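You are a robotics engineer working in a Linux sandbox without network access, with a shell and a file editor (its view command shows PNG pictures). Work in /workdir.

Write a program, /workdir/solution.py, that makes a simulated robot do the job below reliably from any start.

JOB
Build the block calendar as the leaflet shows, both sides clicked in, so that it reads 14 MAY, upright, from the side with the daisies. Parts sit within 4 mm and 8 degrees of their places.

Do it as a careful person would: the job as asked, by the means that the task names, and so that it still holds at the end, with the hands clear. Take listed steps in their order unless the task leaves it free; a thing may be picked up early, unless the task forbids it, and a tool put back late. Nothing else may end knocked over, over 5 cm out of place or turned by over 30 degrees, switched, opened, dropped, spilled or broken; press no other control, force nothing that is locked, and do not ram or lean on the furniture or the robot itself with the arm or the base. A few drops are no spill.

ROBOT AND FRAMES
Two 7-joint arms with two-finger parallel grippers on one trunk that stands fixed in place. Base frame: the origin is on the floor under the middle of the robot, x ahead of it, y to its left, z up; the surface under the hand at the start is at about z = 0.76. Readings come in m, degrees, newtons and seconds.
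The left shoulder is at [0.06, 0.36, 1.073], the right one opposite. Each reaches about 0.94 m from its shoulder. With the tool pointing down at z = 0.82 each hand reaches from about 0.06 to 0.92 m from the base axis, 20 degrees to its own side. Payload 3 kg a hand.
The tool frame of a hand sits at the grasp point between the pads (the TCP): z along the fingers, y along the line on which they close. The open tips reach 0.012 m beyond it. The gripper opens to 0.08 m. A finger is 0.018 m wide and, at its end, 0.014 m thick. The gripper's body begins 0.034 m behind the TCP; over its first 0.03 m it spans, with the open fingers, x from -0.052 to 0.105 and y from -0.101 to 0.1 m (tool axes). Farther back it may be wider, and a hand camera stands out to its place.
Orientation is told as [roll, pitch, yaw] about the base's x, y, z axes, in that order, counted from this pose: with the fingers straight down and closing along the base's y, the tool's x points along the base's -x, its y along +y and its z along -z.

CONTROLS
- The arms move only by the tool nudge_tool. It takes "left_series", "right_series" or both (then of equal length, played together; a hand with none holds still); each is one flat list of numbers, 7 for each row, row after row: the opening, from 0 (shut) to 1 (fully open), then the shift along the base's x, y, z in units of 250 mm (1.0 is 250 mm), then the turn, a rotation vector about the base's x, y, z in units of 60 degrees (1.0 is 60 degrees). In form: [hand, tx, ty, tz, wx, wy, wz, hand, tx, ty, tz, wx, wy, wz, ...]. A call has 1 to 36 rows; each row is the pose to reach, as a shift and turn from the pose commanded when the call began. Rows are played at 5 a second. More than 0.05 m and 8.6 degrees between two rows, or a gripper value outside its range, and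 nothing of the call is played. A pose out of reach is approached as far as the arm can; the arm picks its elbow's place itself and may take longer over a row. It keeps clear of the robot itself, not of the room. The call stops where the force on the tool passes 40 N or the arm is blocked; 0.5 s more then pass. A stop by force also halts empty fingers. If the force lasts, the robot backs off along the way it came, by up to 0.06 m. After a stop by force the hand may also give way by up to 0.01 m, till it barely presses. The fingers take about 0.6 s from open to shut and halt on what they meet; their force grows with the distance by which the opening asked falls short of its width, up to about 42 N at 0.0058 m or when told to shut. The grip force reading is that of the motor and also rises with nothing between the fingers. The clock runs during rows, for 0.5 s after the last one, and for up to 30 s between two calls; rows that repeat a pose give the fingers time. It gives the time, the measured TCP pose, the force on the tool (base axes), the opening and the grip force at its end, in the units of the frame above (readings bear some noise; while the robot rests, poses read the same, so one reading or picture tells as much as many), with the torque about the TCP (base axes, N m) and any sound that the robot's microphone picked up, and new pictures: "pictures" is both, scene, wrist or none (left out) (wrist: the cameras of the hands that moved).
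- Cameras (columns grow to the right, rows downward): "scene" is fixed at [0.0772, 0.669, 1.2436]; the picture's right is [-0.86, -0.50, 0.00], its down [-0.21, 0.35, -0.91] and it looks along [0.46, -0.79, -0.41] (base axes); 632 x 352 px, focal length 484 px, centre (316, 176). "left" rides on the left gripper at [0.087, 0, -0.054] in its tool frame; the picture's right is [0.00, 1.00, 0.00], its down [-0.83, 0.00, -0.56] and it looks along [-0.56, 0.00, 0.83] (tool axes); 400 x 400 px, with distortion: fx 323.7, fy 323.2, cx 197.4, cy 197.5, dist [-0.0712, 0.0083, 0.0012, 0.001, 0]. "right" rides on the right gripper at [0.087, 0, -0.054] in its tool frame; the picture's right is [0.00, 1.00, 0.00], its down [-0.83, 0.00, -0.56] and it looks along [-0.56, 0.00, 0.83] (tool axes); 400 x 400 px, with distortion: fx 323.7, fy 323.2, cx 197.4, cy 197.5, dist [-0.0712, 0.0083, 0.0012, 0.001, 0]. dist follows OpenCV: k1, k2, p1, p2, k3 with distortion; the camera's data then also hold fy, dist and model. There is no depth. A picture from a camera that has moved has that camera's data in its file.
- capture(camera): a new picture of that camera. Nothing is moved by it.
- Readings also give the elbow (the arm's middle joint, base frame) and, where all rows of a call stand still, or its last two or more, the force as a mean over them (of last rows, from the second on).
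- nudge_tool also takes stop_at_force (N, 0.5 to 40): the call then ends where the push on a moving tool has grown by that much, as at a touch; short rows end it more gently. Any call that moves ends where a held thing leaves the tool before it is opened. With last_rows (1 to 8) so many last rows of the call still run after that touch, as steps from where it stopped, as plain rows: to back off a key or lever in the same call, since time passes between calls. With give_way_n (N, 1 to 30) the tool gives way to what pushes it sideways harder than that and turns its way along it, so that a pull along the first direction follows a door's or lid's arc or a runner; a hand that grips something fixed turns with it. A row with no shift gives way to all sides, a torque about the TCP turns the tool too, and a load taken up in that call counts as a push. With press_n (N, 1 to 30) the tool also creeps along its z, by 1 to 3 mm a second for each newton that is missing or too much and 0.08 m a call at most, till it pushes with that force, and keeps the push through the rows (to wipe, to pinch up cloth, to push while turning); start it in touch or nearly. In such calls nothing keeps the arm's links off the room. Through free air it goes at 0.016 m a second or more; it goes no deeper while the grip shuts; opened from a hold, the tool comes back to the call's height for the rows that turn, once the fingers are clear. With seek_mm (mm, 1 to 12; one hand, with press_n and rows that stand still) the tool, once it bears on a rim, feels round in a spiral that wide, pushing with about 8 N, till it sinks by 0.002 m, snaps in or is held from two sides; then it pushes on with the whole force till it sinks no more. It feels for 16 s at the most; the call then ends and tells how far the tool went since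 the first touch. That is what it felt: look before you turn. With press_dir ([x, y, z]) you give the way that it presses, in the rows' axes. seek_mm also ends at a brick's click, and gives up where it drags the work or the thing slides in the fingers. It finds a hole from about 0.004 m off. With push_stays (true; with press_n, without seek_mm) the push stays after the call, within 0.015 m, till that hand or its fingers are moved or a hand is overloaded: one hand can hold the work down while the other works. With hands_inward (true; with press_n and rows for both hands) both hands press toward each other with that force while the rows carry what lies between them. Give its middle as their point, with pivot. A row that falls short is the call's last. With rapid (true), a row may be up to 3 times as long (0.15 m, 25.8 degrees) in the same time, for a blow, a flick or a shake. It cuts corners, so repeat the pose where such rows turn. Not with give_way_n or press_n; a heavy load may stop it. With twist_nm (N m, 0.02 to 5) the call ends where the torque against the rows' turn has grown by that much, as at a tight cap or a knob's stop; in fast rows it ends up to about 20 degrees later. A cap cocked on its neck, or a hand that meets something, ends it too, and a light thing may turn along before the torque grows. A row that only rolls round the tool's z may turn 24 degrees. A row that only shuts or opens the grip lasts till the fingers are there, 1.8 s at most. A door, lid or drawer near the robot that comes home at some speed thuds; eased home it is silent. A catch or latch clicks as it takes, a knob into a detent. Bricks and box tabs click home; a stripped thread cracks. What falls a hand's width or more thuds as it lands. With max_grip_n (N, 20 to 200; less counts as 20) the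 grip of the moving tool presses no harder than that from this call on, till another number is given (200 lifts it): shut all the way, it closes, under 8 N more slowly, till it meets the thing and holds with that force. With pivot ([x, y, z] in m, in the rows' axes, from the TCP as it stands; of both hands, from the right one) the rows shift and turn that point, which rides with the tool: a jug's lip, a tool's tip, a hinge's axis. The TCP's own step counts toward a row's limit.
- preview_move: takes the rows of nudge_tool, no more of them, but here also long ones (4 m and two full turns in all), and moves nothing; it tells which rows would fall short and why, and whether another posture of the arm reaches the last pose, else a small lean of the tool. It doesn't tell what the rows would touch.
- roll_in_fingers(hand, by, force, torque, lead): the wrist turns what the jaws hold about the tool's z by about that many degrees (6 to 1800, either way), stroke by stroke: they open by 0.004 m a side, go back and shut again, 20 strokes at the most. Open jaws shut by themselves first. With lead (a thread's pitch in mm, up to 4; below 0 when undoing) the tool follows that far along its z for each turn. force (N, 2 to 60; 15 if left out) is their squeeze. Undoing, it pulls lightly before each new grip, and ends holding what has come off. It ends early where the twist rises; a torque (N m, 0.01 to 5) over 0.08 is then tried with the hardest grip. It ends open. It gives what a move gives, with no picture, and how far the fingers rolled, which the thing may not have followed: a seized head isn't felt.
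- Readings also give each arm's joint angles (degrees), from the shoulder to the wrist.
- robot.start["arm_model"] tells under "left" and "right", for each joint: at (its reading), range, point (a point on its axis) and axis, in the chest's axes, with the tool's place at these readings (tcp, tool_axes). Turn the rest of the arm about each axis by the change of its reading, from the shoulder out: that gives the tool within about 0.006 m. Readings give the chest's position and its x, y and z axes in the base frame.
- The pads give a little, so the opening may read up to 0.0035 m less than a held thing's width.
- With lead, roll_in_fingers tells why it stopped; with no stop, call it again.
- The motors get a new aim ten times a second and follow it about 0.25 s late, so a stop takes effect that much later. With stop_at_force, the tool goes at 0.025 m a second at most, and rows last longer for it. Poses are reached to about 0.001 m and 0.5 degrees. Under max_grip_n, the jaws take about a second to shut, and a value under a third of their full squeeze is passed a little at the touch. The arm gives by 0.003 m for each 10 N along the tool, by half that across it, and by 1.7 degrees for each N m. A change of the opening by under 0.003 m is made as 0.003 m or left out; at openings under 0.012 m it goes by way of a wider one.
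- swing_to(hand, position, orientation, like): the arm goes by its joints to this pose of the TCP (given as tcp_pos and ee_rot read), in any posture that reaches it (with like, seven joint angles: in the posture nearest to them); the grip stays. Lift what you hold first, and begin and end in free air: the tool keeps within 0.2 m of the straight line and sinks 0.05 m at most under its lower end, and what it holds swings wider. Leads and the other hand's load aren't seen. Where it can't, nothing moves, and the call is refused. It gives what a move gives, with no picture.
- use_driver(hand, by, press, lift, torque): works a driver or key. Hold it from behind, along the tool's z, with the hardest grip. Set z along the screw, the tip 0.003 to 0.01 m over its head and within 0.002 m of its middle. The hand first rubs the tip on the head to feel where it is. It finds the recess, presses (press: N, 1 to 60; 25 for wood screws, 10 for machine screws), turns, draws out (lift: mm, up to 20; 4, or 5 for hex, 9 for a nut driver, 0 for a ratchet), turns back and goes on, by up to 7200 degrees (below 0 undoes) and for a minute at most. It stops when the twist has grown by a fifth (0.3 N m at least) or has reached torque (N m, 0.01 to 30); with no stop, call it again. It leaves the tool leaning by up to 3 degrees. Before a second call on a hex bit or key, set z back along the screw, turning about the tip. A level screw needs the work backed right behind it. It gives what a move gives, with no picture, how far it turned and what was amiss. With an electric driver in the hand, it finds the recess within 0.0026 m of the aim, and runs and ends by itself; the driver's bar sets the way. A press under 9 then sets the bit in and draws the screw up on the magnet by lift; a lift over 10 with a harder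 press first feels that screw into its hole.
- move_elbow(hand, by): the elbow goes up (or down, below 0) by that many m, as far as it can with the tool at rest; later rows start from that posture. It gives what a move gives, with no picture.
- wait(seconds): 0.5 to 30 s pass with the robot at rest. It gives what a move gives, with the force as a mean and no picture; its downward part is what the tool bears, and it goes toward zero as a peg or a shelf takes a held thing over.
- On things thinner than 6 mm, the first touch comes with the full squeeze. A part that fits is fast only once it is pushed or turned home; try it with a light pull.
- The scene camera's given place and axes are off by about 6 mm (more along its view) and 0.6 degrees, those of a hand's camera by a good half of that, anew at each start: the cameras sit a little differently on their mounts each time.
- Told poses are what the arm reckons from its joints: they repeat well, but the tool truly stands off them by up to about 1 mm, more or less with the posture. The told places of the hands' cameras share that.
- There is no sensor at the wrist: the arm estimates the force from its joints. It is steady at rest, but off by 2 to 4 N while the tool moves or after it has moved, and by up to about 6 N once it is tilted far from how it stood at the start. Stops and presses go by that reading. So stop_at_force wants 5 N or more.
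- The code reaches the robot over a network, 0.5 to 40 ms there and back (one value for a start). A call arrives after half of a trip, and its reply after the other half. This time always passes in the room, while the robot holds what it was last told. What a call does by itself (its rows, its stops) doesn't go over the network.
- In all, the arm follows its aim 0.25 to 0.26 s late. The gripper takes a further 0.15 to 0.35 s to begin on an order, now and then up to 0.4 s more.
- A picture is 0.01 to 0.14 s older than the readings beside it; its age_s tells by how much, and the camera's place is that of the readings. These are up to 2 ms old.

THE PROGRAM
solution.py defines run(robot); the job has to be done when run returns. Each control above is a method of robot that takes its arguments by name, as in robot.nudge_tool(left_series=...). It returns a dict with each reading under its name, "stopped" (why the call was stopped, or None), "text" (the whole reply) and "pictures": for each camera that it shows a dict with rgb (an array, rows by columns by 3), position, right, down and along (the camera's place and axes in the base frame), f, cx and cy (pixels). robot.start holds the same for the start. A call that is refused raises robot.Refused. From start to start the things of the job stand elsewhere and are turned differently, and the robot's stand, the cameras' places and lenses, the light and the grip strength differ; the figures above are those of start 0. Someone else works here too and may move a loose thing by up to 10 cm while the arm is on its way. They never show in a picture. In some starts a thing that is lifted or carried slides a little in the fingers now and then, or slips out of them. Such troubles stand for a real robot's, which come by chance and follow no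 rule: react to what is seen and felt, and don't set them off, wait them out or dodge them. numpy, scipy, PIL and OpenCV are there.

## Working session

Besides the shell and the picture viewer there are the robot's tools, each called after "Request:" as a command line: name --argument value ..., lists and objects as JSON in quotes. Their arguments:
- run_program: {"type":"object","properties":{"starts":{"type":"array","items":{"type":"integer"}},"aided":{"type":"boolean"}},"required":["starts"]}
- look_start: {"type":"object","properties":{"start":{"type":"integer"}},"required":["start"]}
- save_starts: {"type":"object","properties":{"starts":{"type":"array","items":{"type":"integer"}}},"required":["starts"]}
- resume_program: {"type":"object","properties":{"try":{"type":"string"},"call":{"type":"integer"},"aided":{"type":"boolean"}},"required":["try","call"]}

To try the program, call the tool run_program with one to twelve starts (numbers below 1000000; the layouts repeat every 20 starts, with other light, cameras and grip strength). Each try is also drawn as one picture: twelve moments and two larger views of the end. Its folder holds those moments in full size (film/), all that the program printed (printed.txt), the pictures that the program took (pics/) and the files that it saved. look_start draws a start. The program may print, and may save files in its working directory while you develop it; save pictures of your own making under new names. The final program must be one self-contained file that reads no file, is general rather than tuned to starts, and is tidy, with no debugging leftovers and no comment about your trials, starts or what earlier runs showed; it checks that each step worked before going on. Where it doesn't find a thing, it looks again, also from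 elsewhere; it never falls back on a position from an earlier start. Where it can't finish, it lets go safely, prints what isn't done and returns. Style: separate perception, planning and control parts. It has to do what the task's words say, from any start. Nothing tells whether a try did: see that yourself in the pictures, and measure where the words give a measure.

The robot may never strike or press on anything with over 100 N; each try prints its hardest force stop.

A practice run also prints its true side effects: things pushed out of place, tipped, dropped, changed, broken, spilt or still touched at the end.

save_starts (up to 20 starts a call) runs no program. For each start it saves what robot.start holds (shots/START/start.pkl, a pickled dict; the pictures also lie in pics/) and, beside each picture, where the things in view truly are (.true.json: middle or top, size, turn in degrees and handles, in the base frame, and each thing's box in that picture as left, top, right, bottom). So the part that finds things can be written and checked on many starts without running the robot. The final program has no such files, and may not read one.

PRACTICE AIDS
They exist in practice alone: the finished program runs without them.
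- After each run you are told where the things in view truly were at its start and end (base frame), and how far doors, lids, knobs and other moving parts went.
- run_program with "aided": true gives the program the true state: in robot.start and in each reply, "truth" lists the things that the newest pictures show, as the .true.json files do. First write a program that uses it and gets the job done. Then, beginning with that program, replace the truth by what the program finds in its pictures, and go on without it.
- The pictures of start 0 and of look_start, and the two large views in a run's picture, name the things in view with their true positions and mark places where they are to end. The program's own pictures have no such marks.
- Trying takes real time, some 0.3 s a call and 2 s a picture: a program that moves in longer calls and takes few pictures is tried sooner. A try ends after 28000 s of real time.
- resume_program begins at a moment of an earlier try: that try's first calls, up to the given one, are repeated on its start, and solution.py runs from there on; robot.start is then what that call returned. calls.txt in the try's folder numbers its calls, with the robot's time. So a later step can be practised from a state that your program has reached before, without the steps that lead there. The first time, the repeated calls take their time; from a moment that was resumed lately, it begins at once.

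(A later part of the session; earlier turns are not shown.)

View /workdir/dev/m.png

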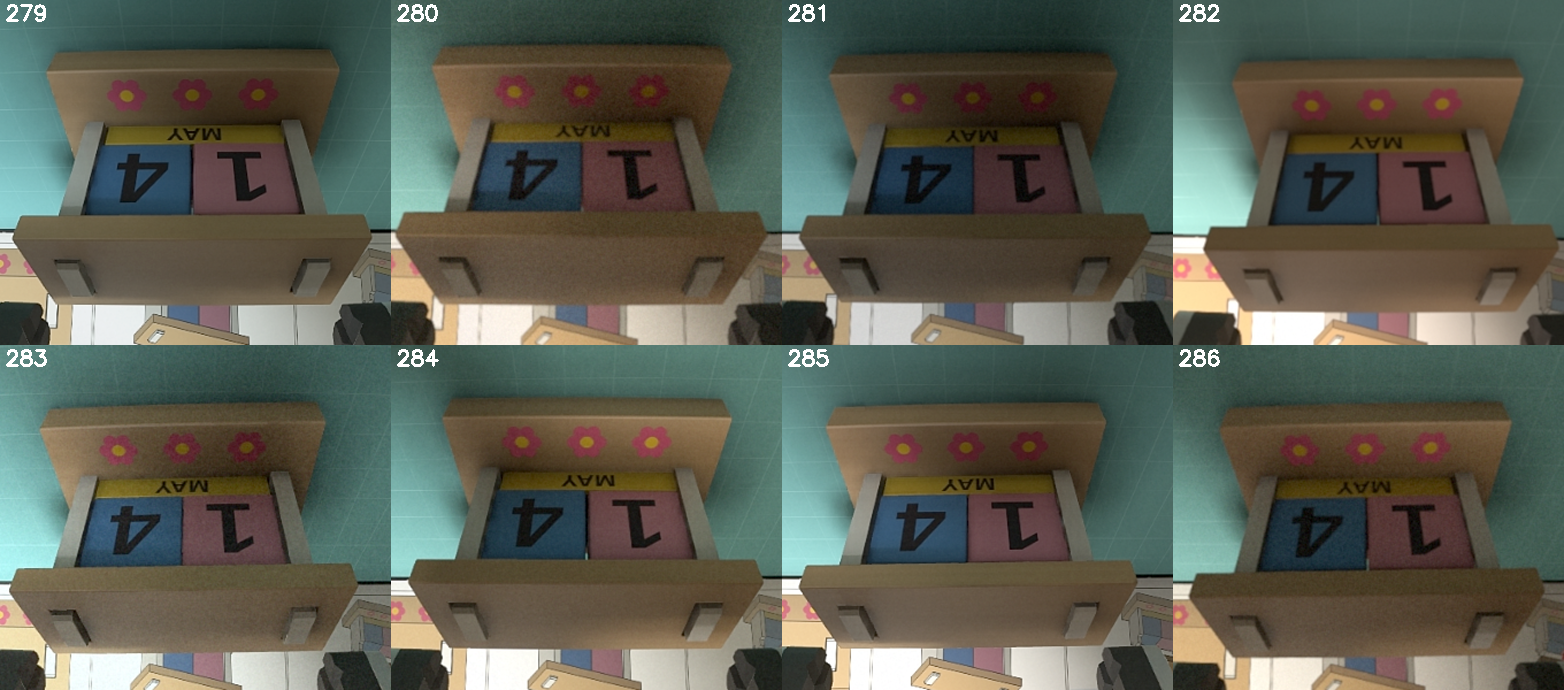

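View /workdir/runs/061_start286/film.png

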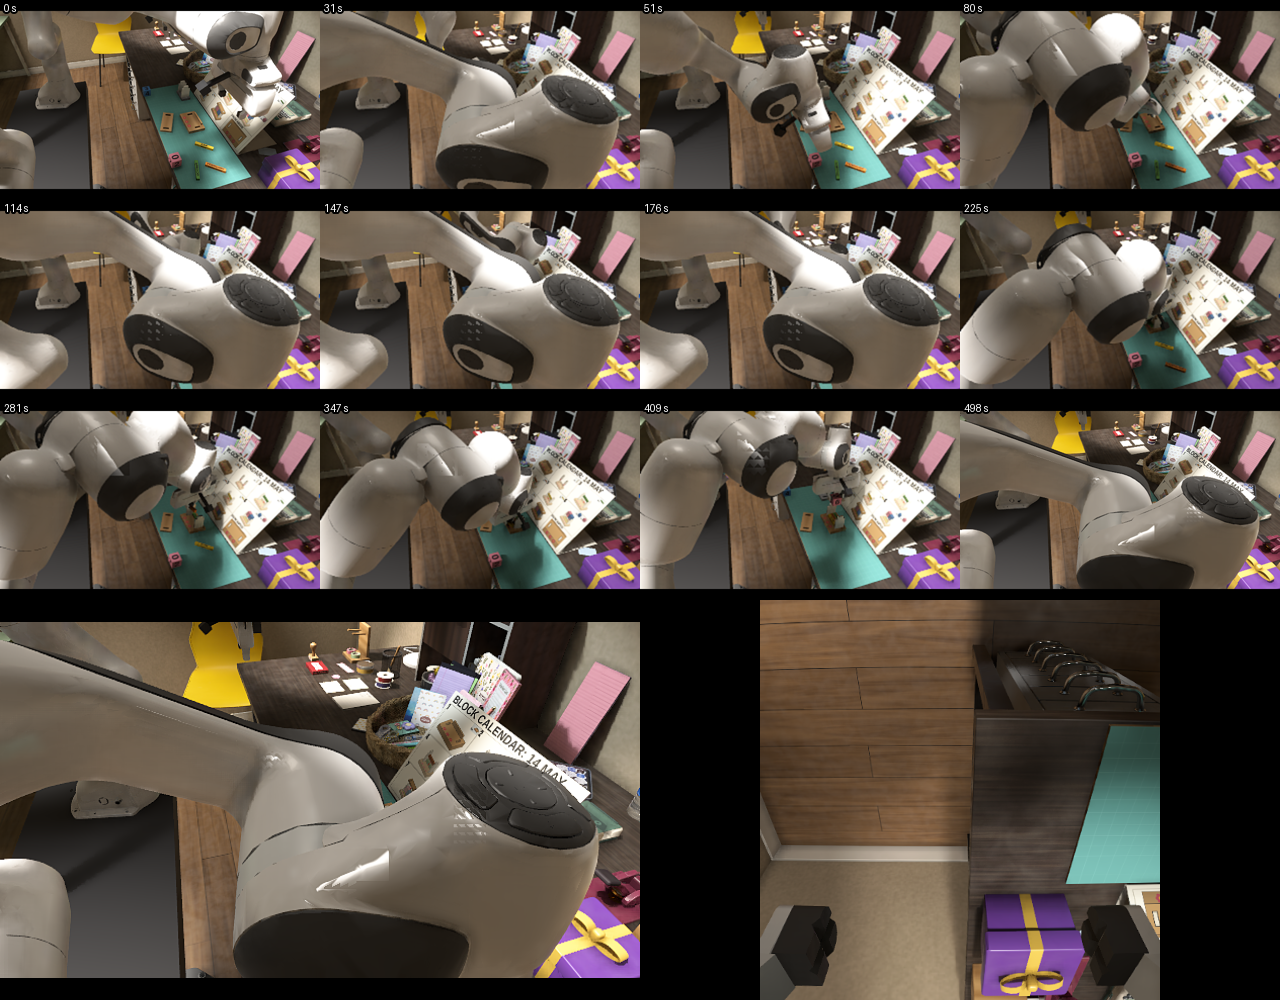

